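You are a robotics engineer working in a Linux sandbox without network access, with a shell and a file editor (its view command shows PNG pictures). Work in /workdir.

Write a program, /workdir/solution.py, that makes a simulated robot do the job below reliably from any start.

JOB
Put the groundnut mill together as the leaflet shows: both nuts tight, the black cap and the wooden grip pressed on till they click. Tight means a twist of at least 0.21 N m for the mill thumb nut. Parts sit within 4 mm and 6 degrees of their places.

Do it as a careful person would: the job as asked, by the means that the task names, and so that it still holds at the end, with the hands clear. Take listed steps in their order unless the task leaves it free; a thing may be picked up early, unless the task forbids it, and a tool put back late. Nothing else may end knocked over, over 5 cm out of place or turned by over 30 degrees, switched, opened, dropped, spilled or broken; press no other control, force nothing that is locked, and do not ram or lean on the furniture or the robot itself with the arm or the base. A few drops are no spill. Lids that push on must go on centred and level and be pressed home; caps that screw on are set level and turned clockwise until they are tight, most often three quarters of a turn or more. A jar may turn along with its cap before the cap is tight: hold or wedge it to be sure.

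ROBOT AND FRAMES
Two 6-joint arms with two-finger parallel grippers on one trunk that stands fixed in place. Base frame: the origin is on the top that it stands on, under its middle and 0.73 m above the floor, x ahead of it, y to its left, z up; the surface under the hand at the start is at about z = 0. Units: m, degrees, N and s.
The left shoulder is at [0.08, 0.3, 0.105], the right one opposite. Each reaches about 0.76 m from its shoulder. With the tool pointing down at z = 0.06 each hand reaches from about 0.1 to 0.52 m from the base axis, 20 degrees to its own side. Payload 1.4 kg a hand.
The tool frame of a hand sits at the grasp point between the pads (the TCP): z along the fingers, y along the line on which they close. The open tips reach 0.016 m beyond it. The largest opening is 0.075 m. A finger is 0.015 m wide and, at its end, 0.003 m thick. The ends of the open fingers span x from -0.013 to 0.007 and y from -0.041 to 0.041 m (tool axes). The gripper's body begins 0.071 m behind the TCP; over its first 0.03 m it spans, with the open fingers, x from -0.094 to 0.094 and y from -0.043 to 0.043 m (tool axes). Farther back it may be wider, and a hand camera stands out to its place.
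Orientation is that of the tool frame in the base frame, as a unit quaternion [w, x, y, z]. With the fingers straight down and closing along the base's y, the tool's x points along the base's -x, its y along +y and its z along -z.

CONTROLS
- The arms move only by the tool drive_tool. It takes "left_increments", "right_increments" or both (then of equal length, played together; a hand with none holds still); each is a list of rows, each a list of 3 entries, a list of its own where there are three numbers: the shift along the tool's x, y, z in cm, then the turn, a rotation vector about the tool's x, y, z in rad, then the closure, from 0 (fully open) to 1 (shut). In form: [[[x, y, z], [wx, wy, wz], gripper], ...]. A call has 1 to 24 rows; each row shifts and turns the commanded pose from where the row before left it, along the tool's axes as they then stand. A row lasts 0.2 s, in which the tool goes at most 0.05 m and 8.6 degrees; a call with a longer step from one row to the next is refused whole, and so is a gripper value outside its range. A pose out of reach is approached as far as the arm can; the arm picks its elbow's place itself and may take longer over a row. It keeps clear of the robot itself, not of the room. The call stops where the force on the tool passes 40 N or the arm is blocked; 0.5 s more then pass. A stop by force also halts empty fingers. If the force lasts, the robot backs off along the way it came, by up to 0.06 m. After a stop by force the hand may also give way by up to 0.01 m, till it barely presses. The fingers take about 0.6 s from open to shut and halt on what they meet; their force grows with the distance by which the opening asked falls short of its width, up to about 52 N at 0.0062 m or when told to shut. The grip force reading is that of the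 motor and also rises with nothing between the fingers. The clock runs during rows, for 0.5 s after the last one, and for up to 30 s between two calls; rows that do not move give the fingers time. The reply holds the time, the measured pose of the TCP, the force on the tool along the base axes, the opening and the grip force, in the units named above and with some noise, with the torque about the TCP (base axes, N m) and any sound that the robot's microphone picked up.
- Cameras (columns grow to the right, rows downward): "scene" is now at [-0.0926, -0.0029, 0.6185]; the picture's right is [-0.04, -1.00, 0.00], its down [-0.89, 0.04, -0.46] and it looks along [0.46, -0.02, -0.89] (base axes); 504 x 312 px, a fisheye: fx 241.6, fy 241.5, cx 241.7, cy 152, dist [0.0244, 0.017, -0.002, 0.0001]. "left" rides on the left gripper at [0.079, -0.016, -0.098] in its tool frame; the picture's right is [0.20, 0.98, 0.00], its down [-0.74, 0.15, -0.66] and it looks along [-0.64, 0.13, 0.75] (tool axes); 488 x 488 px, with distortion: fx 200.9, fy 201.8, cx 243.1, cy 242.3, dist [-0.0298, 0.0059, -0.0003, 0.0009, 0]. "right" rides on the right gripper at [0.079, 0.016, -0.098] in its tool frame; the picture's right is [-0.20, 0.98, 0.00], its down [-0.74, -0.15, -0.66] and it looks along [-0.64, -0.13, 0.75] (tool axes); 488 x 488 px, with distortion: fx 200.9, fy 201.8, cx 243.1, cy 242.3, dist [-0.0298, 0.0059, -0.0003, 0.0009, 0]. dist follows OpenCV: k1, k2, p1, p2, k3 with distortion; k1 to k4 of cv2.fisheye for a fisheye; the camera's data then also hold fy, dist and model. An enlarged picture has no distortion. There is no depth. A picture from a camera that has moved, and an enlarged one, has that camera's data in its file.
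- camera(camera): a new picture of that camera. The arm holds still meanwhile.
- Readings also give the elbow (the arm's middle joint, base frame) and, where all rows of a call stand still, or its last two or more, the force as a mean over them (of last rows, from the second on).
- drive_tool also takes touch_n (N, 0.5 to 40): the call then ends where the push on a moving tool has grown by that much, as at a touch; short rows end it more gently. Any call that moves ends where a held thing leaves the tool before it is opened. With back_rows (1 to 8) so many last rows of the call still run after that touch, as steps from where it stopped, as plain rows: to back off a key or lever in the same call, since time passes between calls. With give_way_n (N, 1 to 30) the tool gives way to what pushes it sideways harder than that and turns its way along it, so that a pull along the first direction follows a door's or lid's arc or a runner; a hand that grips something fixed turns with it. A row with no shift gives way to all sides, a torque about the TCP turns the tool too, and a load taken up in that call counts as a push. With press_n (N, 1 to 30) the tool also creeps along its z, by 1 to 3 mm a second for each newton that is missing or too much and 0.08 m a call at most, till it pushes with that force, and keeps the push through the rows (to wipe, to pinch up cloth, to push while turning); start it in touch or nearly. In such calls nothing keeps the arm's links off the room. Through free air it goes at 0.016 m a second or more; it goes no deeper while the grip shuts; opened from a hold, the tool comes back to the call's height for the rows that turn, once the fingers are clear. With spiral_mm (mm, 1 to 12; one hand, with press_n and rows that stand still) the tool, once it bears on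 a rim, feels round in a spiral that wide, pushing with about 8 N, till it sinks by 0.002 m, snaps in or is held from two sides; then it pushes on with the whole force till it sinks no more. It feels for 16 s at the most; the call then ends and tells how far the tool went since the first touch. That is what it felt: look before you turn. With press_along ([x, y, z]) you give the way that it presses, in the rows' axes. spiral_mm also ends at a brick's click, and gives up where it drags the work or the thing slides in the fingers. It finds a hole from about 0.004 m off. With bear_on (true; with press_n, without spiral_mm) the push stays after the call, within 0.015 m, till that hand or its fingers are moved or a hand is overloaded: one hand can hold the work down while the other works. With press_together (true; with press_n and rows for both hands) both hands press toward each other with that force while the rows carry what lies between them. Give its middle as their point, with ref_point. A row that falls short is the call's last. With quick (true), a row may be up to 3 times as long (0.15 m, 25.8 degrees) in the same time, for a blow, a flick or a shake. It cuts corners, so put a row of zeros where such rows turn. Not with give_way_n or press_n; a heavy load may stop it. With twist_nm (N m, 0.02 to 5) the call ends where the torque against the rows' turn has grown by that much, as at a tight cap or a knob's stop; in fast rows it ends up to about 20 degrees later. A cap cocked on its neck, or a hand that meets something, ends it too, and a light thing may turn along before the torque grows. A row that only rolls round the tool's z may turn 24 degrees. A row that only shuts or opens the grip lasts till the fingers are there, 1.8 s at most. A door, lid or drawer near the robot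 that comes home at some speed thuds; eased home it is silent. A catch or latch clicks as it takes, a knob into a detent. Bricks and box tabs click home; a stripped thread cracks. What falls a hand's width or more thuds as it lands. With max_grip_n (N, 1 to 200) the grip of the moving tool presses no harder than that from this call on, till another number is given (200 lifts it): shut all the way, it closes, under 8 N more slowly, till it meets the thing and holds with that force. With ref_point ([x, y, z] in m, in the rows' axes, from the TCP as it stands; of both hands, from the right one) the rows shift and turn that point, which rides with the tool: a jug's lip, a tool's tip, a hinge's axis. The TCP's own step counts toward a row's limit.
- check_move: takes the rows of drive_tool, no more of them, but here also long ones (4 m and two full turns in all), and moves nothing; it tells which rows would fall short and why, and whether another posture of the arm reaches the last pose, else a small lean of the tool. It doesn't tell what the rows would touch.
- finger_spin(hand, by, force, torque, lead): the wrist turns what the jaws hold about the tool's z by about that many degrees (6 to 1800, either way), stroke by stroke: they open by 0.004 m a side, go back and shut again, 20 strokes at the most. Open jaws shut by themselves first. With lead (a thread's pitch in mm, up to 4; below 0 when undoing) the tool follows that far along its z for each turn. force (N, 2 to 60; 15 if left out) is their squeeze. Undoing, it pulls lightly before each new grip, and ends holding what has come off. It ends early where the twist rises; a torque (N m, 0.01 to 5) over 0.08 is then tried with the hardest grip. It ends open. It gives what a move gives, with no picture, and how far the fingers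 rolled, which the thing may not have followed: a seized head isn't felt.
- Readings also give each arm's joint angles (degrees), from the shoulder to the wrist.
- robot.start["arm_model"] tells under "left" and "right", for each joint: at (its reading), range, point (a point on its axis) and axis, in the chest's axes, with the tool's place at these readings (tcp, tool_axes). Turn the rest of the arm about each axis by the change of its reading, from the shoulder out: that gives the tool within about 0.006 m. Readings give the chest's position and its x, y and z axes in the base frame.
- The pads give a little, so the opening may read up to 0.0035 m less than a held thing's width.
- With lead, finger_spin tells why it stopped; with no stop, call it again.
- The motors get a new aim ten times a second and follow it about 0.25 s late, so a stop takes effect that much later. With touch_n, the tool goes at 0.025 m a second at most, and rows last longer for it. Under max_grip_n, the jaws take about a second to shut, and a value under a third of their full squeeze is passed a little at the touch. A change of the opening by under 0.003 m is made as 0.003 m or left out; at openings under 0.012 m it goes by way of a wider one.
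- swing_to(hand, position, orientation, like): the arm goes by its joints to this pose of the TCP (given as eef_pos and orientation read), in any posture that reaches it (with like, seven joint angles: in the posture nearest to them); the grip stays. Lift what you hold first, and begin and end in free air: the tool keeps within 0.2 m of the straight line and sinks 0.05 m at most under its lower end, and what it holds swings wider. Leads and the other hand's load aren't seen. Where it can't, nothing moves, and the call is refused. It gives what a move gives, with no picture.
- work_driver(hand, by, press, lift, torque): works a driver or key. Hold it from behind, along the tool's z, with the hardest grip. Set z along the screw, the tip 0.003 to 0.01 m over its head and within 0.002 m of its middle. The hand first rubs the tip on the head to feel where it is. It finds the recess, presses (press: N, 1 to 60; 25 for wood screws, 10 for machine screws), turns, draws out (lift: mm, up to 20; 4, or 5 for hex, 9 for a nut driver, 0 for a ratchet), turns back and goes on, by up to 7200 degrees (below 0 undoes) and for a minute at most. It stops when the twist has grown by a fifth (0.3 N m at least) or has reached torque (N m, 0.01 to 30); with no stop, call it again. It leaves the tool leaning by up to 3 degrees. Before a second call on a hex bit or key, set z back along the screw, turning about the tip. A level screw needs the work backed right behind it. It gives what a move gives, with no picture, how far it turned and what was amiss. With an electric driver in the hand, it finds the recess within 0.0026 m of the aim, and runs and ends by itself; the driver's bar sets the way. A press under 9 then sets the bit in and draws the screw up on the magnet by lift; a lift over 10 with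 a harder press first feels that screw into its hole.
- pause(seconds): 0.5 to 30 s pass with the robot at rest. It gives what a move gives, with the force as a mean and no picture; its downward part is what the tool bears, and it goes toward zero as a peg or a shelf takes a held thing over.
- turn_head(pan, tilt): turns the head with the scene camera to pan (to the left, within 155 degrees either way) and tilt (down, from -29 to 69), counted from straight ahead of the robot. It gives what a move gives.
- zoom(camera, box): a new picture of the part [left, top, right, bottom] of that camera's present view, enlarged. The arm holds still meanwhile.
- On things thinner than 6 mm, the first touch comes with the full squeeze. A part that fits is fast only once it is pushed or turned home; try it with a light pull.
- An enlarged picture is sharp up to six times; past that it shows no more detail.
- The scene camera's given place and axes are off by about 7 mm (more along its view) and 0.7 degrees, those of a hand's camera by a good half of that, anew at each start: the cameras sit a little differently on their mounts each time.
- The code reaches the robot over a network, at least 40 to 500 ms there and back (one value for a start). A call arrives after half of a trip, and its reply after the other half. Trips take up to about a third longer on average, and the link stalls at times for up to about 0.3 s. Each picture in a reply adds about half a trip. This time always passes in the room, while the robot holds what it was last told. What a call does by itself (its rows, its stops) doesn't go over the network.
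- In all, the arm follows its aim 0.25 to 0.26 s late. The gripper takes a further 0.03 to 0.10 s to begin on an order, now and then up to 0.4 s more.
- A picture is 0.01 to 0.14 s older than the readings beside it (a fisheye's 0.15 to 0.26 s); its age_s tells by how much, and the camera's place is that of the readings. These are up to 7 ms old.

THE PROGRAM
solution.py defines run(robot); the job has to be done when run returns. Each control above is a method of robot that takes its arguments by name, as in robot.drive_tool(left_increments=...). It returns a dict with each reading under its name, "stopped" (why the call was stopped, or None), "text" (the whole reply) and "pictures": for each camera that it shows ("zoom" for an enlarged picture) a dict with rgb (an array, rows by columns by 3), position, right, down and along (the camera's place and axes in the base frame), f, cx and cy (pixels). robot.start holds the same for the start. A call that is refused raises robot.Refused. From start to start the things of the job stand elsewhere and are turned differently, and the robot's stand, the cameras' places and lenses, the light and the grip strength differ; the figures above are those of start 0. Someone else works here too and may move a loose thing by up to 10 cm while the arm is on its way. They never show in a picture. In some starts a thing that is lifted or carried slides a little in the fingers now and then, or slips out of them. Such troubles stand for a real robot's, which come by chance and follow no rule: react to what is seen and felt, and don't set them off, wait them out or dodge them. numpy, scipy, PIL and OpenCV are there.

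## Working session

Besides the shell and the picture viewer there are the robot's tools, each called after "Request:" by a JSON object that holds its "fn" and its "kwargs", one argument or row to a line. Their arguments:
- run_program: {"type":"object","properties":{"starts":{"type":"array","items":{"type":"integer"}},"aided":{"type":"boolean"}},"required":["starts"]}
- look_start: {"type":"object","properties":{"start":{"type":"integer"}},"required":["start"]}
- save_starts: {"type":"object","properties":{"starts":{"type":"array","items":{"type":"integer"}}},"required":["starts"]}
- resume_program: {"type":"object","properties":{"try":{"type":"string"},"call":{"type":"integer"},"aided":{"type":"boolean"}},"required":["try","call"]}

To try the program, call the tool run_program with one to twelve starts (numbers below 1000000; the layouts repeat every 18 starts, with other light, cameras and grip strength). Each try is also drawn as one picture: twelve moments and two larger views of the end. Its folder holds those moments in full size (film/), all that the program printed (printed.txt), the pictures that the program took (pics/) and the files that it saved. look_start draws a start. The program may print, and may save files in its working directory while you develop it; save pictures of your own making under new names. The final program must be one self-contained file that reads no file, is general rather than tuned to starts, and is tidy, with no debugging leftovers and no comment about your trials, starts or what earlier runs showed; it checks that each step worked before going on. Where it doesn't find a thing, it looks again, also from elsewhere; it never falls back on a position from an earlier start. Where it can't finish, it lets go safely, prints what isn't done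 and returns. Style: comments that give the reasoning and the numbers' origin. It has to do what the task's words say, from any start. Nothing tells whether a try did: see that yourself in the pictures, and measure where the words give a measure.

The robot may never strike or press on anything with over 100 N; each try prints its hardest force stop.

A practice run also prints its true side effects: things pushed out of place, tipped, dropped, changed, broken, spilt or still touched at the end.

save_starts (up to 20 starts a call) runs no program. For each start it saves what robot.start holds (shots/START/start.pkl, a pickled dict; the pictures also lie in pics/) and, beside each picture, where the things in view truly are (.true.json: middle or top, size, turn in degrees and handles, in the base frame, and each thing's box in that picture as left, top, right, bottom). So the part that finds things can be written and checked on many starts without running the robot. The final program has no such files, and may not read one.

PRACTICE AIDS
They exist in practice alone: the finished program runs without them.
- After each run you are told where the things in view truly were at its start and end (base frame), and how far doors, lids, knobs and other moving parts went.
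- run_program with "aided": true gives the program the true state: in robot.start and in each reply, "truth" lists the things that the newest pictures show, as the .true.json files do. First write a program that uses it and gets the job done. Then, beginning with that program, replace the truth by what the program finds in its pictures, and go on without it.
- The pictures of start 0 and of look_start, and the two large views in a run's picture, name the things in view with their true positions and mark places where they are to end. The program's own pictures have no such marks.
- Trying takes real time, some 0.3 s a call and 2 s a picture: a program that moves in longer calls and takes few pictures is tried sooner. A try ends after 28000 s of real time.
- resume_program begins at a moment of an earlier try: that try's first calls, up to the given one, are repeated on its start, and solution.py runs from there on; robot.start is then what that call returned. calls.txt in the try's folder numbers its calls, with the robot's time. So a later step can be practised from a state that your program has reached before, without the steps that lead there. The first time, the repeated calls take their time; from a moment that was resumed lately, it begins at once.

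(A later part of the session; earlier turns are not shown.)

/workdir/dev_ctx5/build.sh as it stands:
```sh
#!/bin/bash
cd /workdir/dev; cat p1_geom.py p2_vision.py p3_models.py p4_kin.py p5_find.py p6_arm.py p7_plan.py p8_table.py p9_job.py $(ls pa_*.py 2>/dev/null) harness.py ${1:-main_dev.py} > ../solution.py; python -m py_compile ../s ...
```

```bash
cd /workdir/dev; ls -la; wc -l p*.py; cat build.sh
```

```text
total 41064
drwxr-xr-x 3 agent agent     4096 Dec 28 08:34 .
drwxr-xr-x 9 agent agent     4096 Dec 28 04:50 ..
drwxr-xr-x 4 agent agent     4096 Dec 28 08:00 bak
-rwxr-xr-x 1 agent agent      140 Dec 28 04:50 build.sh
-rw-r--r-- 1 agent agent      986 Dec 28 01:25 dbg.py
-rw-r--r-- 1 agent agent    25041 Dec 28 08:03 e1.py
-rw-r--r-- 1 agent agent     2899 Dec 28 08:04 e2.py
-rw-r--r-- 1 agent agent     3412 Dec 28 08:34 e3.py
-rw-r--r-- 1 agent agent      239 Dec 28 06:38 ed.py
-rw-r--r-- 1 agent agent    16940 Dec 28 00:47 err.pkl
-rw-r--r-- 1 agent agent     3268 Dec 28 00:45 exp2.py
-rw-r--r-- 1 agent agent     1002 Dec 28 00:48 exp3.py
-rw-r--r-- 1 agent agent     1139 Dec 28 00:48 expA.py
-rw-r--r-- 1 agent agent     1224 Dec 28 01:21 expB.py
-rw-r--r-- 1 agent agent      977 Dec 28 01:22 expC.py
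-rw-r--r-- 1 agent agent     2399 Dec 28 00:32 explib.py
-rw-r--r-- 1 agent agent     9272 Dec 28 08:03 harness.py
-rw-r--r-- 1 agent agent     1691 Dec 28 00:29 kin0.py
-rw-r--r-- 1 agent agent    47902 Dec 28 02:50 layouts.pkl
-rw-r--r-- 1 agent agent    47986 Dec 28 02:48 layouts_old.pkl
-rwxr-xr-x 1 agent agent      266 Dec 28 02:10 lg
-rw-r--r-- 1 agent agent 28853205 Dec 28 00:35 log005.pkl
-rw-r--r-- 1 agent agent 12498644 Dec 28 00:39 log006.pkl
-rw-r--r-- 1 agent agent      351 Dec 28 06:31 main_dev.py
-rw-r--r-- 1 agent agent     2667 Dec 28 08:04 main_drop.py
-rw-r--r-- 1 agent agent     2585 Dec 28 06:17 main_x.py
-rw-r--r-- 1 agent agent      786 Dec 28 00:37 models0.py
-rw-r--r-- 1 agent agent      608 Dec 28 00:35 mont.py
-rw-r--r-- 1 agent agent      252 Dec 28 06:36 off.py
-rw-r--r-- 1 agent agent    10087 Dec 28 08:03 p1_geom.py
-rw-r--r-- 1 agent agent    10227 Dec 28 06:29 p2_vision.py
-rw-r--r-- 1 agent agent     5686 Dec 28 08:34 p3_models.py
-rw-r--r-- 1 agent agent     4880 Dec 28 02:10 p4_kin.py
-rw-r--r-- 1 agent agent     8021 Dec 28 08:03 p5_find.py
-rw-r--r-- 1 agent agent    10728 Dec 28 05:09 p6_arm.py
-rw-r--r-- 1 agent agent    14028 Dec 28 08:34 p7_plan.py
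-rw-r--r-- 1 agent agent    22368 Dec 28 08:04 p8_table.py
-rw-r--r-- 1 agent agent    11296 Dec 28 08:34 p9_plan.py
-rw-r--r-- 1 agent agent    17553 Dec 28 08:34 pa_handle.py
-rw-r--r-- 1 agent agent    19102 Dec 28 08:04 pb_job.py
-rw-r--r-- 1 agent agent      731 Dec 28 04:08 pf.py
-rw-r--r-- 1 agent agent     2862 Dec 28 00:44 pfit.py
-rwxr-xr-x 1 agent agent      399 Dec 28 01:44 pic
-rw-r--r-- 1 agent agent     4198 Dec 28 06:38 plan17.py
-rw-r--r-- 1 agent agent     1606 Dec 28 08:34 plan_top.py
-rw-r--r-- 1 agent agent    14145 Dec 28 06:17 probe1.pkl
-rw-r--r-- 1 agent agent      574 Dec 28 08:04 pz_run.py
-rw-r--r-- 1 agent agent      478 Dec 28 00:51 s1.py
-rw-r--r-- 1 agent agent      109 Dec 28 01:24 s10.py
-rw-r--r-- 1 agent agent     2081 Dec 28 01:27 s11.py
-rw-r--r-- 1 agent agent      923 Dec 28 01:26 s12.py
-rw-r--r-- 1 agent agent      908 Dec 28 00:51 s2.py
-rw-r--r-- 1 agent agent      345 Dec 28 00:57 s3.py
-rw-r--r-- 1 agent agent     1057 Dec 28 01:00 s4.py
-rw-r--r-- 1 agent agent     1072 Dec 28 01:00 s5.py
-rw-r--r-- 1 agent agent      694 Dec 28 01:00 s6.py
-rw-r--r-- 1 agent agent     2499 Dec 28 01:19 s7.py
-rw-r--r-- 1 agent agent      238 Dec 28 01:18 s8.py
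-rw-r--r-- 1 agent agent     1164 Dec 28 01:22 s9.py
-rwxr-xr-x 1 agent agent      911 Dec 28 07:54 slips
-rw-r--r-- 1 agent agent      431 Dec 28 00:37 t1.py
-rw-r--r-- 1 agent agent      356 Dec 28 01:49 t10.py
-rw-r--r-- 1 agent agent      957 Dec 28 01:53 t11.py
-rw-r--r-- 1 agent agent      520 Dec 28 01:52 t12.py
-rw-r--r-- 1 agent agent     2075 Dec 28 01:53 t13.py
-rw-r--r-- 1 agent agent      803 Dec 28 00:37 t2.py
-rw-r--r-- 1 agent agent     1099 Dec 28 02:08 t20.py
-rw-r--r-- 1 agent agent      928 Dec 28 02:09 t21.py
-rw-r--r-- 1 agent agent      636 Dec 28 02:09 t22.py
-rw-r--r-- 1 agent agent      629 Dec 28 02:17 t23.py
-rw-r--r-- 1 agent agent      578 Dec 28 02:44 t24.py
-rw-r--r-- 1 agent agent     3088 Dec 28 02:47 t25.py
-rw-r--r-- 1 agent agent     1445 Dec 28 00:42 t3.py
-rw-r--r-- 1 agent agent     1327 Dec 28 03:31 t30.py
-rw-r--r-- 1 agent agent     1401 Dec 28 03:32 t31.py
-rw-r--r-- 1 agent agent      656 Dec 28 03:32 t32.py
-rw-r--r-- 1 agent agent      293 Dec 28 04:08 t33.py
-rw-r--r-- 1 agent agent     1670 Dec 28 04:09 t34.py
-rw-r--r-- 1 agent agent      890 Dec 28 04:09 t35.py
-rw-r--r-- 1 agent agent      822 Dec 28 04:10 t36.py
-rw-r--r-- 1 agent agent     1779 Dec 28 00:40 t4.py
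-rw-r--r-- 1 agent agent     1397 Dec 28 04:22 t40.py
-rw-r--r-- 1 agent agent      978 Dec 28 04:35 t41.py
-rw-r--r-- 1 agent agent     3243 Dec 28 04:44 t42.py
-rw-r--r-- 1 agent agent      966 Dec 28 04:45 t43.py
-rw-r--r-- 1 agent agent     1388 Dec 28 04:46 t44.py
-rw-r--r-- 1 agent agent     2864 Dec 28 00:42 t5.py
-rw-r--r-- 1 agent agent      534 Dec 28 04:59 t50.py
-rw-r--r-- 1 agent agent     1756 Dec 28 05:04 t51.py
-rw-r--r-- 1 agent agent      591 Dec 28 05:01 t52.py
-rw-r--r-- 1 agent agent      827 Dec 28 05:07 t53.py
-rw-r--r-- 1 agent agent      552 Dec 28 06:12 t54.py
-rw-r--r-- 1 agent agent     1465 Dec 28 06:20 t55.py
-rw-r--r-- 1 agent agent     2785 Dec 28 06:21 t56.py
-rw-r--r-- 1 agent agent     1383 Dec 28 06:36 t57.py
-rw-r--r-- 1 agent agent     1017 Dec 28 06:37 t58.py
-rw-r--r-- 1 agent agent      781 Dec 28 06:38 t59.py
-rw-r--r-- 1 agent agent     1294 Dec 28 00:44 t6.py
-rw-r--r-- 1 agent agent      986 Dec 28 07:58 t60.py
-rw-r--r-- 1 agent agent      726 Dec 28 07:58 t61.py
-rw-r--r-- 1 agent agent      352 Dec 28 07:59 t62.py
-rw-r--r-- 1 agent agent      781 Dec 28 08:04 t63.py
-rw-r--r-- 1 agent agent      691 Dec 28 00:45 t7.py
-rw-r--r-- 1 agent agent      781 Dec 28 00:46 t8.py
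-rw-r--r-- 1 agent agent     1827 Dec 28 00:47 t9.py
-rw-r--r-- 1 agent agent      624 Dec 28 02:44 vw.py
   266 p1_geom.py
   185 p2_vision.py
    93 p3_models.py
    89 p4_kin.py
   136 p5_find.py
   207 p6_arm.py
   240 p7_plan.py
   407 p8_table.py
   197 p9_plan.py
   295 pa_handle.py
   385 pb_job.py
     8 pf.py
    45 pfit.py
    61 plan17.py
    23 plan_top.py
    19 pz_run.py
  2656 total
#!/bin/bash
cd /workdir/dev; cat p[1-9]_*.py p[a-b]_*.py harness.py ${1:-main_dev.py} > ../solution.py; python -m py_compile ../solution.py
```

```bash
cd /workdir/dev; cat p7_plan.py; cat plan_top.py
```

```text
# ----------------------------------------------------------------------------
# Free space, grasps and routes.
# ----------------------------------------------------------------------------
def hand_balls():
    """Balls (x, y, z, radius in tool axes) that cover a shut hand and its camera, and the
    way each goes as the hand opens. A finger is a wedge that widens away from the camera."""
    balls = []
    for z, xs, radius, out in ((13.5, (-2, 3.5), 2.5, 1.3), (7.5, (-9, -3, 3), 3.2, 2.2), (0, (-15, -6, 3.5), 4.5, 3),
                               (-11, (-24, -11, 2), 6.5, 4.5), (-24, (-35, -18, -1), 9, 7.5),
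                               (-40, (-54, -29, -3), 12, 10.5), (-59, (-82, -56, -30, -4), 14, 12.5)):
        balls += [(x, side * out, z, radius) for x in xs for side in (-1, 1)]
    sides = [np.sign(ball[1]) for ball in balls]
    balls += [(x, y, -84, 16) for x in (-82, -57, -32, -7) for y in (-28, 0, 28)]
    balls += [(-68, 0, -105, 30), (-40, 0, -125, 33), (-44, 0, -162, 36), (12, 0, -119, 12), (42, 0, -116, 16),
              (84, -16, -111, 22), (84, 16, -111, 22)]
    return np.array(balls) * MM, np.pad(sides, (0, len(balls) - len(sides))) / 2


HAND, OPENS = hand_balls()


def hand_centres(T, gap):
    """Where the hand's balls are, for rows of tool poses."""
    return (HAND[:, :3] @ T[:, :3, :3].transpose(0, 2, 1) + T[:, None, :3, 3]
            + OPENS[:, None] * (T[:, :3, 1] * np.reshape(gap, (-1, 1)))[:, None])


def arm_balls(linkage, q):
    """Centres of balls of radius LINK that cover the arm from shoulder to wrist."""
    shoulder, elbow, wrist, cross = np.moveaxis(linkage.skeleton(q), -2, 0)
    flat = unit((cross - linkage.base) * [1, 1, 0])
    motor = cross + 0.045 * np.cross(unit(cross - wrist), np.cross(UP, flat))
    return np.stack([shoulder + s * (elbow - shoulder) for s in (0.2, 0.4, 0.6, 0.8)]
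                    + [elbow + s * (wrist - elbow) for s in (0, 0.2, 0.4, 0.6, 0.8, 1)] + [cross, motor], -2)


LINK = 0.042


def robot_rods(linkage, q):
    """Rods (end, end, radius) round the trunk, both arms' feet and one arm at rest. The robot
    keeps a hand, reckoned as fully open and where it is read to be, out of them. Their sizes
    are fitted to where check_move stops a hand; the metal itself is some 12 mm slimmer."""
    shoulder, elbow, wrist, cross = linkage.skeleton(q)
    x, y = linkage.base[:2]
    rods = [((0, 0, 0), (0, 0, 0.04), 55), ((-0.01, 0, 0), (-0.01, 0, 0.65), 35), (shoulder, shoulder, 52),
            (shoulder, elbow, 42), (elbow, wrist, 42), (cross, linkage.tool(q)[:3, 3], 110)]
    rods += [((x, side - 0.07, 0.039), (x, side + 0.07, 0.039), 44) for side in (y, -y)]
    return [(np.array(a), np.array(b), radius * MM) for a, b, radius in rods]


def from_line(points, a, b):
    """The distances from points to the stretch from a to b."""
    along, off = unit(b - a), points - a
    return np.linalg.norm(off - np.clip(off @ along, 0, length(b - a))[..., None] * along, axis=-1)


class Space:
    """What is in the way: the table, points on the things on it, the wall on its left and the robot."""

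    def __init__(self, points, wall, rods):
        self.tree, self.wall, self.rods = cKDTree(points), wall, rods

    def from_robot(self, centres, radii):
        """The least distance from each row of balls to the robot's rods, as a column."""
        middles, least = centres.mean(1), np.full(len(centres), 0.08)
        size = np.max(np.linalg.norm(centres[0] - middles[0], axis=1) + radii) + 0.02
        for a, b, radius in self.rods:
            near = from_line(middles, a, b) < size + radius + least
            least[near] = np.minimum(least[near], (from_line(centres[near], a, b) - radii).min(1) - radius)
        return least[:, None]

    def room(self, centres, radii):
        gap = self.tree.query(centres, distance_upper_bound=float(np.max(radii)) + 0.04)[0]
        return np.minimum(np.minimum(gap, self.wall - centres[..., 1]) - radii, 0.04)

    def clearance(self, arm, q, gap, load=None):
        """The least distance from arm, hand and load (points in tool axes) to anything,
        for each row of joints. The fingertips may come five times as near to the table."""
        T = arm.tools(q)
        links = arm_balls(arm.linkage, q + arm.offsets) + arm.drift
        centres, small = hand_centres(T, gap), HAND[:, 3] < 0.01
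        least = [self.room(centres[:, small], HAND[small, 3]), self.room(centres[:, ~small], HAND[~small, 3]),
                 self.room(links, LINK), (centres[..., 2] - HAND[:, 3]) * np.where(HAND[:, 2] > -0.02, 5, 1)]
        # The readings' error shifts with the posture, so room from the robot's guard counts half.
        least += [self.from_robot(hand_centres(arm.linkage.tool(q), WIDEST), HAND[:, 3]) / 2 + 2 * MM,
                  self.from_robot(centres, HAND[:, 3] - 0.012), self.from_robot(links[:, 4:], LINK)]
        # The hand against its own upper arm and base; check_move stops the camera 90 and 118 mm from them.
        own = np.concatenate([links[:, :4], np.tile(arm.linkage.base + arm.drift + UP * [[-0.03], [0.02]], (len(q), 1, 1))], 1)
        apart = np.linalg.norm(centres[:, [0, 1, -10, -8, -2, -1], None] - own[:, None], axis=3)
        least += [apart[:, :4].min(2) - LINK - 0.035, apart[:, 4:, :4].min(2) - 0.083, apart[:, 4:, 4:].min(2) - 0.11]
        if load is not None:
            points = load @ T[:, :3, :3].transpose(0, 2, 1) + T[:, None, :3, 3]
            least += [self.room(points, 0.002), points[..., 2], self.from_robot(points, -0.01),
                      np.linalg.norm(points[:, :, None] - own[:, None], axis=3).min(2) - LINK - 0.01]
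        return np.min([each.min(1) for each in least], 0)

    def merit(self, arm, tools, gaps):
        """How good tool poses are, from 0 (only just possible) to 1 (ample room and reach).
        There is one gap of the fingers for all, or one for each entry of the first axis."""
        q = arm.joints(tools.reshape(-1, 4, 4))
        gaps = np.repeat(gaps, len(q) // np.size(gaps))
        merit = np.minimum((arm.linkage.slack(q) - 3 * DEG) / (10 * DEG), 1)
        able = merit > 0
        if able.any():
            merit[able] = np.minimum(merit[able], (self.clearance(arm, q[able], gaps[able]) - 3 * MM) / (9 * MM))
        return merit.reshape(tools.shape[:-2])

    def route(self, arm, goal, gap, load=None):
        """Joint angles that lead from where the arm is to `goal` through free air, over a
        net of way points. In a tight spot the margin shrinks and the net grows denser."""
        ends = np.array([arm.q, goal])
        if self.clearance(arm, ends[1:], gap, load)[0] < 0:
            raise Trouble(f"there is no room for the {arm.side} arm where it is to go")
        raised = arm.joints(lifted(arm.tools(ends), [0.025, 0.05, 0.09, 0.15])).reshape(-1, 6)
        back = arm.joints([T @ pose((0, 0, -d)) for T in arm.tools(ends) for d in (0.04, 0.08)])
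        net = arm.joints(spread_out(arm, (0.2, 0.29, 0.38, 0.47), ((0.1, 15), (0.18, 25), (0.27, 42), (0.36, 70))))
        scatter = np.random.default_rng(0).normal(0, np.array([6, 6, 8, 12, 15, 20]) * DEG, (80, 1, 6))
        for margin, more in ((0.022, 0), (0.012, 0), (0.012, 80), (0.005, 80)):
            nodes = np.vstack([raised, back, net, (ends + scatter[:more]).reshape(-1, 6)])
            nodes = nodes[arm.linkage.slack(nodes) > 3 * DEG]
            nodes = np.vstack([ends, nodes[self.clearance(arm, nodes, gap, load) > min(margin, 0.008)]])
            chain = self.shortest_way(arm, nodes, gap, load, margin)
            if chain:
                return nodes[chain]
        raise Trouble(f"there is no free way for the {arm.side} arm")

    def shortest_way(self, arm, nodes, gap, load, margin):
        """The nodes that lead from the first to the second, or None. Legs are checked only as needed."""
        places, tight = arm.tools(nodes)[:, :3, 3], self.clearance(arm, nodes[:2], gap, load)
        far = np.linalg.norm(places[:, None] - places, axis=2) + 0.1 * np.linalg.norm(nodes[:, None] - nodes, axis=2)
        cost, checked = far + 0.03, set()
        for _ in range(500):
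            total, before = dijkstra(cost, indices=0, return_predecessors=True)
            if not np.isfinite(total[1]):
                break
            chain = [1]
            while chain[0]:
                chain.insert(0, before[chain[0]])
            legs = [leg for leg in zip(chain, chain[1:]) if leg not in checked]
            if not legs:
                return chain
            for i, j in legs:
                checked.add((i, j))
                q = np.linspace(nodes[i], nodes[j], int(far[i, j] / 0.012) + 2)
                # Close to a tight start or goal the margin may be as small as it is there.
                away = np.linalg.norm(arm.tools(q)[:, None, :3, 3] - places[:2], axis=2)
                needed = np.minimum(np.min(tight - 0.002 + 0.15 * away, 1), margin)
                if np.any(self.clearance(arm, q, gap, load) < needed):
                    cost[i, j] = cost[j, i] = np.inf
        return None


def spread_out(arm, radii, levels, turns=(0,)):
    """Tool poses all over an arm's share of the table. Levels are (height, tilt);
    `turns` head the hand aside from straight out."""
    azimuths = -np.sign(arm.linkage.base[1]) * np.arange(-30, 91, 15) * DEG
    return np.array([pose([*(arm.linkage.base[:2] + r * np.array([np.cos(a), np.sin(a)])), z],
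                          hand_axes(a + aside * DEG, tilt * DEG))
                     for a in azimuths for r in radii for z, tilt in levels for aside in turns])


class Grasp:
    """A way to hold a part: the tool's pose in the part's frame and the width
    between the pads (given in mm and degrees). `slant` leans the whole hand about its
    heading, for a sloping wall. `cost`, and a tilt other than the `best`, count against it."""

    def __init__(self, point, heading, tilt, width, floor=0.0, depth=None, slant=0.0, spare=18, cost=0.0, best=25):
        lean = turn(slant * DEG * np.array([np.cos(heading * DEG), np.sin(heading * DEG), 0]))
        axes = lean @ hand_axes(heading * DEG, tilt * DEG)
        if depth is None:
            # The pads take the point as deep between them as leaves the tips 3 mm over the floor.
            free = point[2] - floor - 3 - 6 * abs(axes[2, 0])
            depth = np.clip(16 - free / max(-axes[2, 2], 0.1), 3, 13)
        self.tool = self.start = pose((np.array(point) - axes @ [1, 0, depth]) * MM, axes)
        self.point, self.width, self.up = np.array(point) * MM, width * MM, lean @ UP
        self.gap = min(self.width + spare * MM, WIDEST)
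        self.cost = cost + abs(abs(tilt) - best) / 200

    def as_held(self, T):
        """This grasp with the part at T in the hand."""
        grasp = copy.copy(self)
        grasp.tool = grasp.start = inverse(T)
        return grasp

    def askew(self, degrees=(0, 0, 0), aside=0):
        """This grasp begun turned (about the part's axes) or some millimetres aside, for where
        the hand cannot get at the part squarely. The closing pads bring the part into line."""
        grasp = copy.copy(self)
        grasp.start = turned_about(self.tool, np.array(degrees) * DEG, self.point) @ pose((0, aside * MM, 0))
        grasp.gap = min(self.gap + 0.2 * MM * length(degrees), WIDEST)
        grasp.cost += length(degrees) / 100 + abs(aside) / 25
        return grasp


def grasps_for(part):
    """The ways to hold a part. One that has toppled may also be taken from its side or from below."""
    name, tilts, steep = part.name, (-15, 0, 12, 22, 28, 34, 39, 43), range(50, 181 if part.toppled else 0, 8)
    if name in ("lower burr", "upper burr"):
        return ([Grasp((0, 0, 9), 0, t, 56).askew(aside=aside) for t in tilts for aside in (0, -5, 5)]
                + [Grasp((0, 0, 8), 0, t, 56, depth=10) for t in steep])
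    if name == "bowl":
        return [Grasp((0, 0, 18), 0, t, 37.8, floor=5.3) for t in tilts]
    if name == "spindle":
        return [Grasp((0, 0, z), 0, t, 10, depth=13.5 + part.toppled, cost=(z - 125) / 150)
                for z in (125, 145) for t in (22, 28, 34, 39, 45, 55, *steep[1:])]
    if name == "hopper":
        # Across the wall, clear of the ears. The pads settle midway between the cone's slope and the upright rim.
        return [Grasp((48.5 * np.cos(a * DEG), 48.5 * np.sin(a * DEG), 40), a + 90 * s, t, 9, depth=5,
                      slant=17 * s, spare=24)
                for a in range(30, 151, 12) for s in (-1, 1) for t in (*tilts, *steep[:3])]
    if name == "bridge":
        # Across the middle ring the fingers can turn 24 degrees before they meet the bar.
        # Held by its far half, its near end would hide everything from the camera.
        return ([Grasp((-28, 0, 8), 0, t, 13.6, cost=0.15) for t in tilts]
                + [Grasp((0, 0, 8), h, t, 24, cost=0.01 * (24 - abs(h)))
                   for h in (-24, -16, 16, 24) for t in (*tilts, 48, 54)])
    if name == "crank":
        return [Grasp((x, 0, 7), h, t, 13.6).askew((0, 0, a))
                for x in (30, 55) for h in (0, 180) for t in (*tilts, 48, 54) for a in (0, -14, 14, -28, 28)]
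    if name == "grip":  # the less the hand is tilted at the pin, the more of the mill its camera sees
        return [Grasp((0, 0, 20), 0, s * t, 23.6, depth=9, best=58).askew((a, 0, 0))
                for s in (-1, 1) for t in range(50, 131, 8) for a in (0, -20, 20)]
    height, width = {"worm": (22, 24.2), "nut": (13, 29.2), "collar": (19, 22), "cap": (11, 22)}[name]
    return ([Grasp((0, 0, height), 0, t, width) for t in tilts]
            + [Grasp((0, 0, height), 0, t, width, depth=10) for t in steep])


def alike(kind, T):
    """The poses in which a part at T looks the same."""
    period = kind.period or 10 * DEG
    return np.array([T @ upright((0, 0, 0), a) for a in np.arange(0, 2 * np.pi - 1e-6, period)])


def lifted(poses, heights):
    out = np.repeat(poses[..., None, :, :], len(heights), -3)
    out[..., 2, 3] += heights
    return out
exec(open('/workdir/dev/plan17.py').read().split("def job(n)")[0])
CASES=[('spindle',1),('worm',1),('hopper',1),('nut',1),('nut',2),('nut',3),('collar',1),('cap',1),('cap',2),('upper burr',2)]
def job(n):
    J0=make(n); rng=np.random.default_rng(n); res=[]
    for name,r in CASES:
        J=copy.copy(J0); J.loose=[copy.copy(p) for p in J0.loose]; J.fitted=[]; J.arms=[copy.copy(a) for a in J0.arms]
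        step=[s.name for s in SEATS].index(name)
        for seat in SEATS[:step]:
            p=J.named(seat.name)[0]; J.loose.remove(p); p.T=J.stand@seat.place; J.fitted.append(p)
        part=J.named(name)[0]; things=cKDTree(np.vstack([carry(J.stand,STAND_SKIN),J.clutter]+[carry(p.T,p.kind.skin) for p in J.loose if p is not part]))
        for _ in range(500):
            T=upright([*(part.middle[:2]+rng.normal(0,0.05,2)),0],rng.uniform(0,6.3))@shifted(rests_of(name)[r],-carry(rests_of(name)[r],part.kind.middle)*[1,1,0])
            P=carry(T,part.kind.skin)
            if things.query(P)[0].min()>0.012 and P[:,0].min()>0.13 and P[:,1].max()<J.left_edge and P[:,1].min()>-0.3: break
        part.T=T; out=[]; t0=time.process_time(); k=0
        try:
            while len(J.fitted)==step and k<5:
                m=J.choose_move(part,step); do(J,part,m,out); k+=1
            s='%d'%k+('!' if any('!!' in o for o in out) else '')
        except Trouble as e: s='FAIL%d@%s'%(k,np.round(part.middle[:2]*100).astype(int))
        res.append('%s%d:%s(%.0fs)'%(name[:4],r,s,time.process_time()-t0))
    _print(n,' '.join(res),flush=True)
mp.Pool(2).map(job,[int(a) for a in sys.argv[1:]] or ALL,1)
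```

```bash
cd /workdir/dev; cat p9_plan.py; cat p3_models.py
```

```text
# ----------------------------------------------------------------------------
# Choosing the arm and the grasp with which to move a part.
# ----------------------------------------------------------------------------
class Move:
    """A part goes from `source` to `target` (its poses, each spun about its own axis to
    suit the grasp): onto its seat, which it enters turned by `twist`, or onto the table."""

    def __init__(self, merit, arm, grasp, source, target, twist=0.0, seat=None):
        self.merit, self.arm, self.grasp = merit, arm, grasp
        self.source, self.target, self.twist, self.seat = source, target, twist, seat

    def at(self, height, twist=0.0):
        """The part's pose over its target."""
        return shifted(self.target @ upright((0, 0, 0), twist), (height - self.target[2, 3]) * UP)


def approach(name, grasp, T):
    """The offset from which the hand goes straight to its grasp on a part at T."""
    tool = T @ grasp.tool
    if name == "spindle" and T[2, 2] > 0.9:
        return -0.045 * tool[:3, 2]
    if name == "hopper":
        return 0.045 * T[:3, :3] @ grasp.up
    near = carry(T, KINDS[name].skin)
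    near = near[np.linalg.norm((near - tool[:3, 3])[:, :2], axis=1) < 0.03]
    return UP * (near[:, 2].max() - tool[2, 3] + 0.035)


ENOUGH = 0.08  # the least merit with which a move is tried


def best_pair(picks, puts, grasps):
    """The grasp that serves best at both ends of a move, and its merit (None if none serves)."""
    both = np.minimum(picks, puts)
    merits = np.where(both > ENOUGH, both - [g.cost for g in grasps], -np.inf)
    i = int(np.argmax(merits + 0.2 * (picks + puts)))
    return i, merits[i] if both[i] > ENOUGH else None


class Planner(Table):
    def __init__(self, robot):
        super().__init__(robot)
        self.mishaps = []  # (arm, tool pose) wherever taking or seating a part has failed

    def wary(self, arm, tools, merits):
        """Marks down the merits of tool poses close to those that have failed; three failures rule one out."""
        for failed, T in self.mishaps:
            near = ((np.linalg.norm(tools[..., :3, 3] - T[:3, 3], axis=-1) < 0.02)
                    & (np.sum(tools[..., :3, :3] * T[:3, :3], (-2, -1)) > 1 + 2 * np.cos(14 * DEG)))
            merits = np.where(near & (failed is arm), 0.6 * np.minimum(merits, 0.3), merits)
        return merits

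    def pick_merits(self, space, arm, name, T, grasps):
        """For each grasp, how well the arm can take the part from T, and in which spin."""
        spun, lying = alike(KINDS[name], T), T[2, 2] < 0.9 and name != "hopper"
        tools = spun[None] @ np.array([g.start for g in grasps])[:, None]
        ways = np.zeros(tools.shape[:2] + (4, 3))
        for i, grasp in enumerate(grasps):
            way = T[:3, :3].T @ approach(name, grasp, T)
            ways[i] = np.array([0, 0.6, 1.3, 0])[:, None] * (T[:3, :3] @ way if lying else (spun[:, :3, :3] @ way)[:, None])
        ways[..., 3, 2] = 0.058
        tools = np.repeat(tools[:, :, None], 4, 2)
        tools[..., :3, 3] += ways
        merits = space.merit(arm, tools, [g.gap for g in grasps]).min(2)
        # Of equally good ways, the one with the wrist straightest; the closing line level.
        q = np.nan_to_num(arm.joints(tools[:, :, 0]))
        merits = merits - 0.1 * np.abs(q[..., 5]) - lying * np.abs(tools[:, :, 0, 2, 1]) * (merits > 0) * merits
        merits = self.wary(arm, tools[:, :, 0], merits)
        return merits.max(1), spun[merits.argmax(1)]

    def seat_merits(self, space, arm, seat, grasps):
        """For each grasp, how well the arm can bring it to its seat,
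        in which spin, and with which twist."""
        spun = alike(KINDS[seat.name], self.stand @ seat.place)
        heights = np.linspace(seat.top + 9 * MM, seat.release + 4 * MM, 4) - seat.height
        twists, astray = np.zeros(1), np.zeros(len(spun))
        if seat.name == "bridge":  # above the studs it is free to turn on the spindle
            twists = np.array([0, -15, 15, -30, 30]) * DEG
        if seat.name == "crank":  # it goes on in any of the hexagon's six ways, and is turned to its place later
            hexagon_yaw = yaw_of(self.fitted[SPINDLE].T) if len(self.fitted) > SPINDLE else 0.0
            astray = wrap(hexagon_yaw - yaw_of(spun[0]) + np.arange(6) * 60 * DEG)
            spun = np.array([spun[0] @ upright((0, 0, 0), a) for a in astray])
        ways = np.array([[[shifted(T @ upright((0, 0, 0), twist * (z == heights[0])), z * UP) for z in heights]
                          for twist in twists] for T in spun])
        paths = ways @ np.array([g.tool for g in grasps])[:, None, None, None]
        roll = np.nan_to_num(arm.joints(paths[..., -1, :, :]))[..., 5]
        merits = space.merit(arm, paths, [g.width + 8 * MM for g in grasps]).min(-1)
        merits -= 0.1 * np.abs(roll) + 0.2 * np.abs(twists) + 0.15 * np.abs(astray)[:, None]
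        merits = self.wary(arm, paths[..., 0, :, :], merits)
        spin, twist = np.divmod(merits.reshape(len(grasps), -1).argmax(1), len(twists))
        return merits.max((1, 2)), spun[spin], twists[twist]

    def space_at(self, arm, part, step):
        """The free space as it will be when the given step begins."""
        earlier = SEATS[len(self.fitted):step]
        return self.space(arm, [part] + [p for seat in earlier for p in self.named(seat.name)],
                          [Part(seat.name, self.stand @ seat.place) for seat in earlier])

    def seat_ways(self, part, step):
        """For each arm: the space at that step, the grasps with which it can seat the part, and how."""
        # With a hand nearer level, the camera would not see the peg. The grip leaves no choice.
        grasps, ways = np.array([g for g in grasps_for(part) if g.tool[2, 2] < -0.5 or part.name == "grip"]), []
        for arm in self.arms:
            space = self.space_at(arm, part, step)
            merits, targets, twists = self.seat_merits(space, arm, SEATS[step], grasps)
            able = merits > ENOUGH
            if able.any():
                ways.append((arm, space, grasps[able], merits[able], targets[able], twists[able]))
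        return ways

    def direct_move(self, part, T, step, ways):
        """The best way to take a part from T straight to its seat, or None."""
        moves = []
        for arm, space, grasps, puts, targets, twists in ways:
            picks, sources = self.pick_merits(space, arm, part.name, T, grasps)
            i, merit = best_pair(picks, puts, grasps)
            if merit is not None:
                moves.append(Move(merit, arm, grasps[i], sources[i], targets[i], twists[i], SEATS[step]))
        return max(moves, key=lambda move: move.merit, default=None)

    def free_spots(self, part, rest):
        """Poses on clear table in the head's sight, those in easy reach of both arms first."""
        spots = grid((0.14, -0.28), (0.5, min(self.left_edge - 0.08, 0.4)), 0.03)
        things = np.vstack([carry(self.stand, STAND_SKIN), self.clutter]
                           + [carry(p.T, p.kind.skin) for p in self.loose if p is not part])
        room = cKDTree(things * [1, 1, 0]).query(spots)[0] - np.linalg.norm(
            (carry(rest, part.kind.corners) - carry(rest, part.kind.middle))[:, :2], axis=1).max() * (
            0.6 if part.name in ("crank", "bridge") else 1)
        eye = self.head.eye[:3, 3]
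        seen = np.isinf(first_hit(self.scene(part), eye, unit(spots - eye)))
        worth = np.minimum(room, 0.05) - 0.1 * np.linalg.norm(spots - [0.3, 0, 0], axis=1)
        chosen = []
        for spot in spots[np.argsort(-worth)][((room > 0.012) & seen)[np.argsort(-worth)]]:
            if all(length(spot - other) > 0.05 for other in chosen):
                chosen.append(spot)
        period = part.kind.period if rest[2, 2] ** 2 > 0.9 else 2 * np.pi
        rest, tree = shifted(rest, -carry(rest, part.kind.middle) * [1, 1, 0]), cKDTree(things * [1, 1, 0])
        poses = [upright(spot, yaw) @ rest for spot in chosen for yaw in np.arange(0, period + 1e-6, 30 * DEG)]
        return [T for T in poses if tree.query(carry(T, part.kind.skin) * [1, 1, 0])[0].min() > 0.012]

    def staging_move(self, part, step, ways):
        """The best way to set a part down where it can go on to its seat from, or None."""
        grasps, starts, best = np.array(grasps_for(part)), [], None
        for arm in self.arms:
            space = self.space(arm, [part])
            picks, sources = self.pick_merits(space, arm, part.name, part.T, grasps)
            able = np.argsort(-picks + [g.cost for g in grasps])[:min(np.sum(picks > ENOUGH), 40)]
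            if len(able):
                starts.append((arm, space, grasps[able], picks[able], sources[able]))
        # A toppled part may have to be turned on its side first, or round on it.
        rests = rests_of(part.name)[part.name == "spindle":1 + part.toppled]
        for tried, T in enumerate(T for rest in rests for T in self.free_spots(part, rest)):
            if not starts or best and best.merit > 0.9 - 0.01 * tried:
                break
            onward = self.direct_move(part, T, step, ways)
            for arm, space, some, picks, sources in starts * bool(onward):
                puts, targets = self.pick_merits(space, arm, part.name, T, [g.as_held(inverse(g.tool)) for g in some])
                i, merit = best_pair(picks, puts, some)
                if merit is not None:
                    merit = min(merit, onward.merit) + 0.2 * (merit + onward.merit)
                    if best is None or merit > best.merit:
                        best = Move(merit, arm, some[i], sources[i], targets[i])
        return best

    def choose_move(self, part, step):
        ways = self.seat_ways(part, step)
        direct = self.direct_move(part, part.T, step, ways)
        if direct and direct.merit > 0.3:
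            return direct
        staging = self.staging_move(part, step, ways)
        if staging and (direct is None or staging.merit > direct.merit + 0.35):
            return staging
        if direct is None:
            raise Trouble(f"no arm can bring the {part.name} from where it lies")
        return direct

    def best_pick(self, part, step):
        """The best way to take hold of a part where it is, when the given step begins."""
        grasps, moves = grasps_for(part), []
        for arm in self.arms:
            picks, sources = self.pick_merits(self.space_at(arm, part, step), arm, part.name, part.T, grasps)
            i = best_pair(picks, picks, grasps)[0]
            moves.append(Move(picks[i], arm, grasps[i], sources[i], sources[i]))
        return max(moves, key=lambda move: move.merit)

    def early_move(self):
        """A part that the growing mill would put out of reach, and a move that fetches it now (else None)."""
        for step in range(len(self.fitted) + 1, len(SEATS)):
            for part in self.named(SEATS[step].name):
                part.reach = part.reach or self.best_pick(part, step).merit
                if part.reach < 0.25 and self.best_pick(part, 0).merit > max(part.reach, ENOUGH) + 0.05:
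                    move = self.staging_move(part, step, self.seat_ways(part, step))
                    if move:
                        return part, move
        return None


# ----------------------------------------------------------------------------
# The mill's parts (mm), measured in enlarged pictures. Each stands on z = 0.
# ----------------------------------------------------------------------------
POST, PIN = 72, 94  # how far the posts and the crank's pin are from the spindle

STAND = [box(-99.5, 99.5, -64.8, 64.8, 3.5, 20.6, "wood"),
         prism(rounded(89.8, 51.3, 18.2), 20.6, 30, "red", posts=False),
         Lathe([(14.8, 30), (14.8, 60.5, 0), (13.8, 61.5), (6.9, 61.5), (5.3, 60.4), (5.3, 30, 0)], colour="red")]
for end in (-POST, POST):
    STAND += [Lathe([(9.3, 30), (7.7, 38, 0), (7.7, 120.2), (0, 120.2)], (end, 0), "red"),
              Lathe([(4.5, 120.2), (4.5, 152.5, 0), (3.95, 152.6, 0), (3.95, 177, 0), (3, 178), (0, 178)], (end, 0))]

HOLDER = [box(-40, 40, -35, 35, 0, 45, "wood")]

MODELS = {
    "bowl": [Lathe([(50.9, 0), (56.1, 33, 0), (56.4, 34), (52.8, 34), (48.3, 3.6), (18.5, 3.6), (18.5, 22.3),
                    (16.4, 22.3), (16.4, 0)], colour="light")],
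    "spindle": [Lathe([(3.5, 0, 0), (5, 1.5), (5, 160), (0, 160)]),
                Lathe([(3.5, 176, 0), (3.5, 184.3, 0), (2, 187), (0, 187)]), prism(hexagon(8.5), 160, 174.2),
                Block(np.c_[hexagon(8.5), [174.2] * 6], np.c_[hexagon(6.6), [176] * 6])],
    "lower burr": [Lathe([(27.9, 0), (27.9, 15), (5.5, 15), (5.5, 0)], colour="dark")],
    "upper burr": [Lathe([(5.5, 0), (27.9, 0), (27.9, 15), (13, 15), (13, 19), (11, 21), (5.5, 21), (5.5, 0, 0)],
                         colour="light")],
    "worm": [Lathe([(7.3, 0), (9.5, 0), (9.5, 34), (5.6, 34), (5.6, 1.7), (7.3, 0, 0)], colour="light"),
             Lathe([(9.5, 3, 0), (12.1, 5, 0), (12.1, 27, 0), (9.5, 30, 0)], colour="light", outline=False)],
    "hopper": [Lathe([(23.5, 0), (52.9, 34.1), (52.9, 46), (49.3, 46), (49.3, 34.2), (21, 0)], colour="red")],
    "bridge": [box(-62, -10, -7.1, 7.1, 0.6, 13.3, "light"), box(10, 62, -7.1, 7.1, 0.6, 13.3, "light")],
    "nut": [Lathe([(5.3, 0), (8.7, 0), (8.7, 6, 0), (14.7, 6), (14.7, 18.2, 0), (14, 19), (4, 19), (4, 1.3),
                   (5.3, 0, 0)], colour="gold")],
    "collar": [Lathe([(6.8, 0), (11, 0), (11, 30), (6.8, 30), (5.4, 28.6), (5.4, 1.4), (6.8, 0, 0)], colour="light")],
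    "crank": [Lathe([(12.3, 0), (12.3, 14.3), (4.6, 14.3), (4.6, 0, 0)], colour="red"),
              box(11, 83, -6.8, 6.8, 0.7, 10.6, "red"),
              Lathe([(0, 0), (12, 0), (12, 14.5), (0, 14.5)], (PIN, 0), "red"),
              Lathe([(4, 14.5), (4, 38.3, 0), (2.3, 41), (0, 41)], (PIN, 0))],
    "cap": [Lathe([(0, 0), (11, 0), (11, 16), (6.5, 19.7, 0), (0, 20)], colour="dark")],
    "grip": [Lathe([(0, 0), (11, 0, 0), (11.8, 1), (11.8, 28, 0), (14.2, 42, 0), (12, 54.3, 0), (8, 56, 0),
                    (0, 56)], colour="wood")],
}
for end in (-1, 1):
    MODELS["hopper"] += [Lathe([(5.2, 26), (11, 26), (11, 52), (5.2, 52), (5.2, 26.1, 0)], (end * POST, 0), "red"),
                         box(*sorted([end * 51, end * 62]), -5.4, 5.4, 35, 46, "red")]
for x, bore in ((-POST, 5.3), (0, 5.9), (POST, 5.3)):
    MODELS["bridge"].append(Lathe([(12, 0), (12, 14), (bore, 14), (bore, 0)], (x, 0), "light"))


def hand_solids(opening):
    """What of its own hand the hand camera sees, a little oversize (tool axes)."""
    solids = [box(-94, 13, -52, 52, -101, -62)]
    for s in (-1, 1):
        def section(x0, x1, thick, z):
            y = s * (opening / MM / 2 - 0.6)
            return [(x0, y, z), (x1, y, z), (x1, y + s * thick, z), (x0, y + s * min(thick, 9), z)]
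        knuckle = section(-18, 8.5, 7, -5)
        solids += [Block(section(-2, 8, 4, 17), knuckle), Block(knuckle, section(-62, 11, 28, -62))]
    return solids


class Kind:
    """A sort of part. period is the turn about its axis after which it looks the
    same (0 for a round part); shade is a grey's (cool, bright), see Colours."""

    def __init__(self, name, solids, colour, period=0.0, shade=None, bore=None):
        self.name, self.solids, self.colour = name, solids, colour
        self.period, self.shade = period, shade
        self.bore = bore and [Lathe([bore, (bore[0], bore[1] - 1, 0)])]
        hull = hull_of(solids)
        self.middle = (hull.min(0) + hull.max(0)) / 2
        self.size = float(np.max(hull.max(0) - self.middle))
        self.skin = skin_of(solids, 4 * MM)
        # Points of the main colour: a few well within the part, many on its skin, and its corners.
        painted = [s for s in solids if s.colour == colour] or solids
        skins = [(skin_of([s], self.size / 3), s.hull().mean(0)) for s in painted]
        self.core = np.vstack([skin + 3 * MM * unit(middle - skin) for skin, middle in skins])
        self.patch = skin_of(painted, self.size / 8)
        self.corners = hull_of(painted)[ConvexHull(hull_of(painted)).vertices]


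KINDS = {k.name: k for k in [
    Kind("plate", STAND[1:3], "red", np.pi), Kind("holder", HOLDER, "wood", np.pi),
    Kind("bowl", MODELS["bowl"], "light", shade=(0.11, 0.0)),
    Kind("spindle", MODELS["spindle"], "light"),
    Kind("lower burr", MODELS["lower burr"], "dark", shade=(0.2, -0.5), bore=(5.5, 15)),
    Kind("upper burr", MODELS["upper burr"], "light", shade=(0.19, 0.05), bore=(5.5, 21)),
    Kind("worm", MODELS["worm"], "light", shade=(0.17, -0.1)),
    Kind("hopper", MODELS["hopper"], "red", np.pi),
    Kind("bridge", MODELS["bridge"], "light", np.pi, shade=(0.19, 0.05)),
    Kind("nut", MODELS["nut"], "gold"),
    Kind("collar", MODELS["collar"], "light", shade=(0.09, 0.2)),
    Kind("crank", MODELS["crank"], "red", 2 * np.pi),
    Kind("cap", MODELS["cap"], "dark", shade=(0.19, -0.75)),
    Kind("grip", MODELS["grip"], "wood")]}
```

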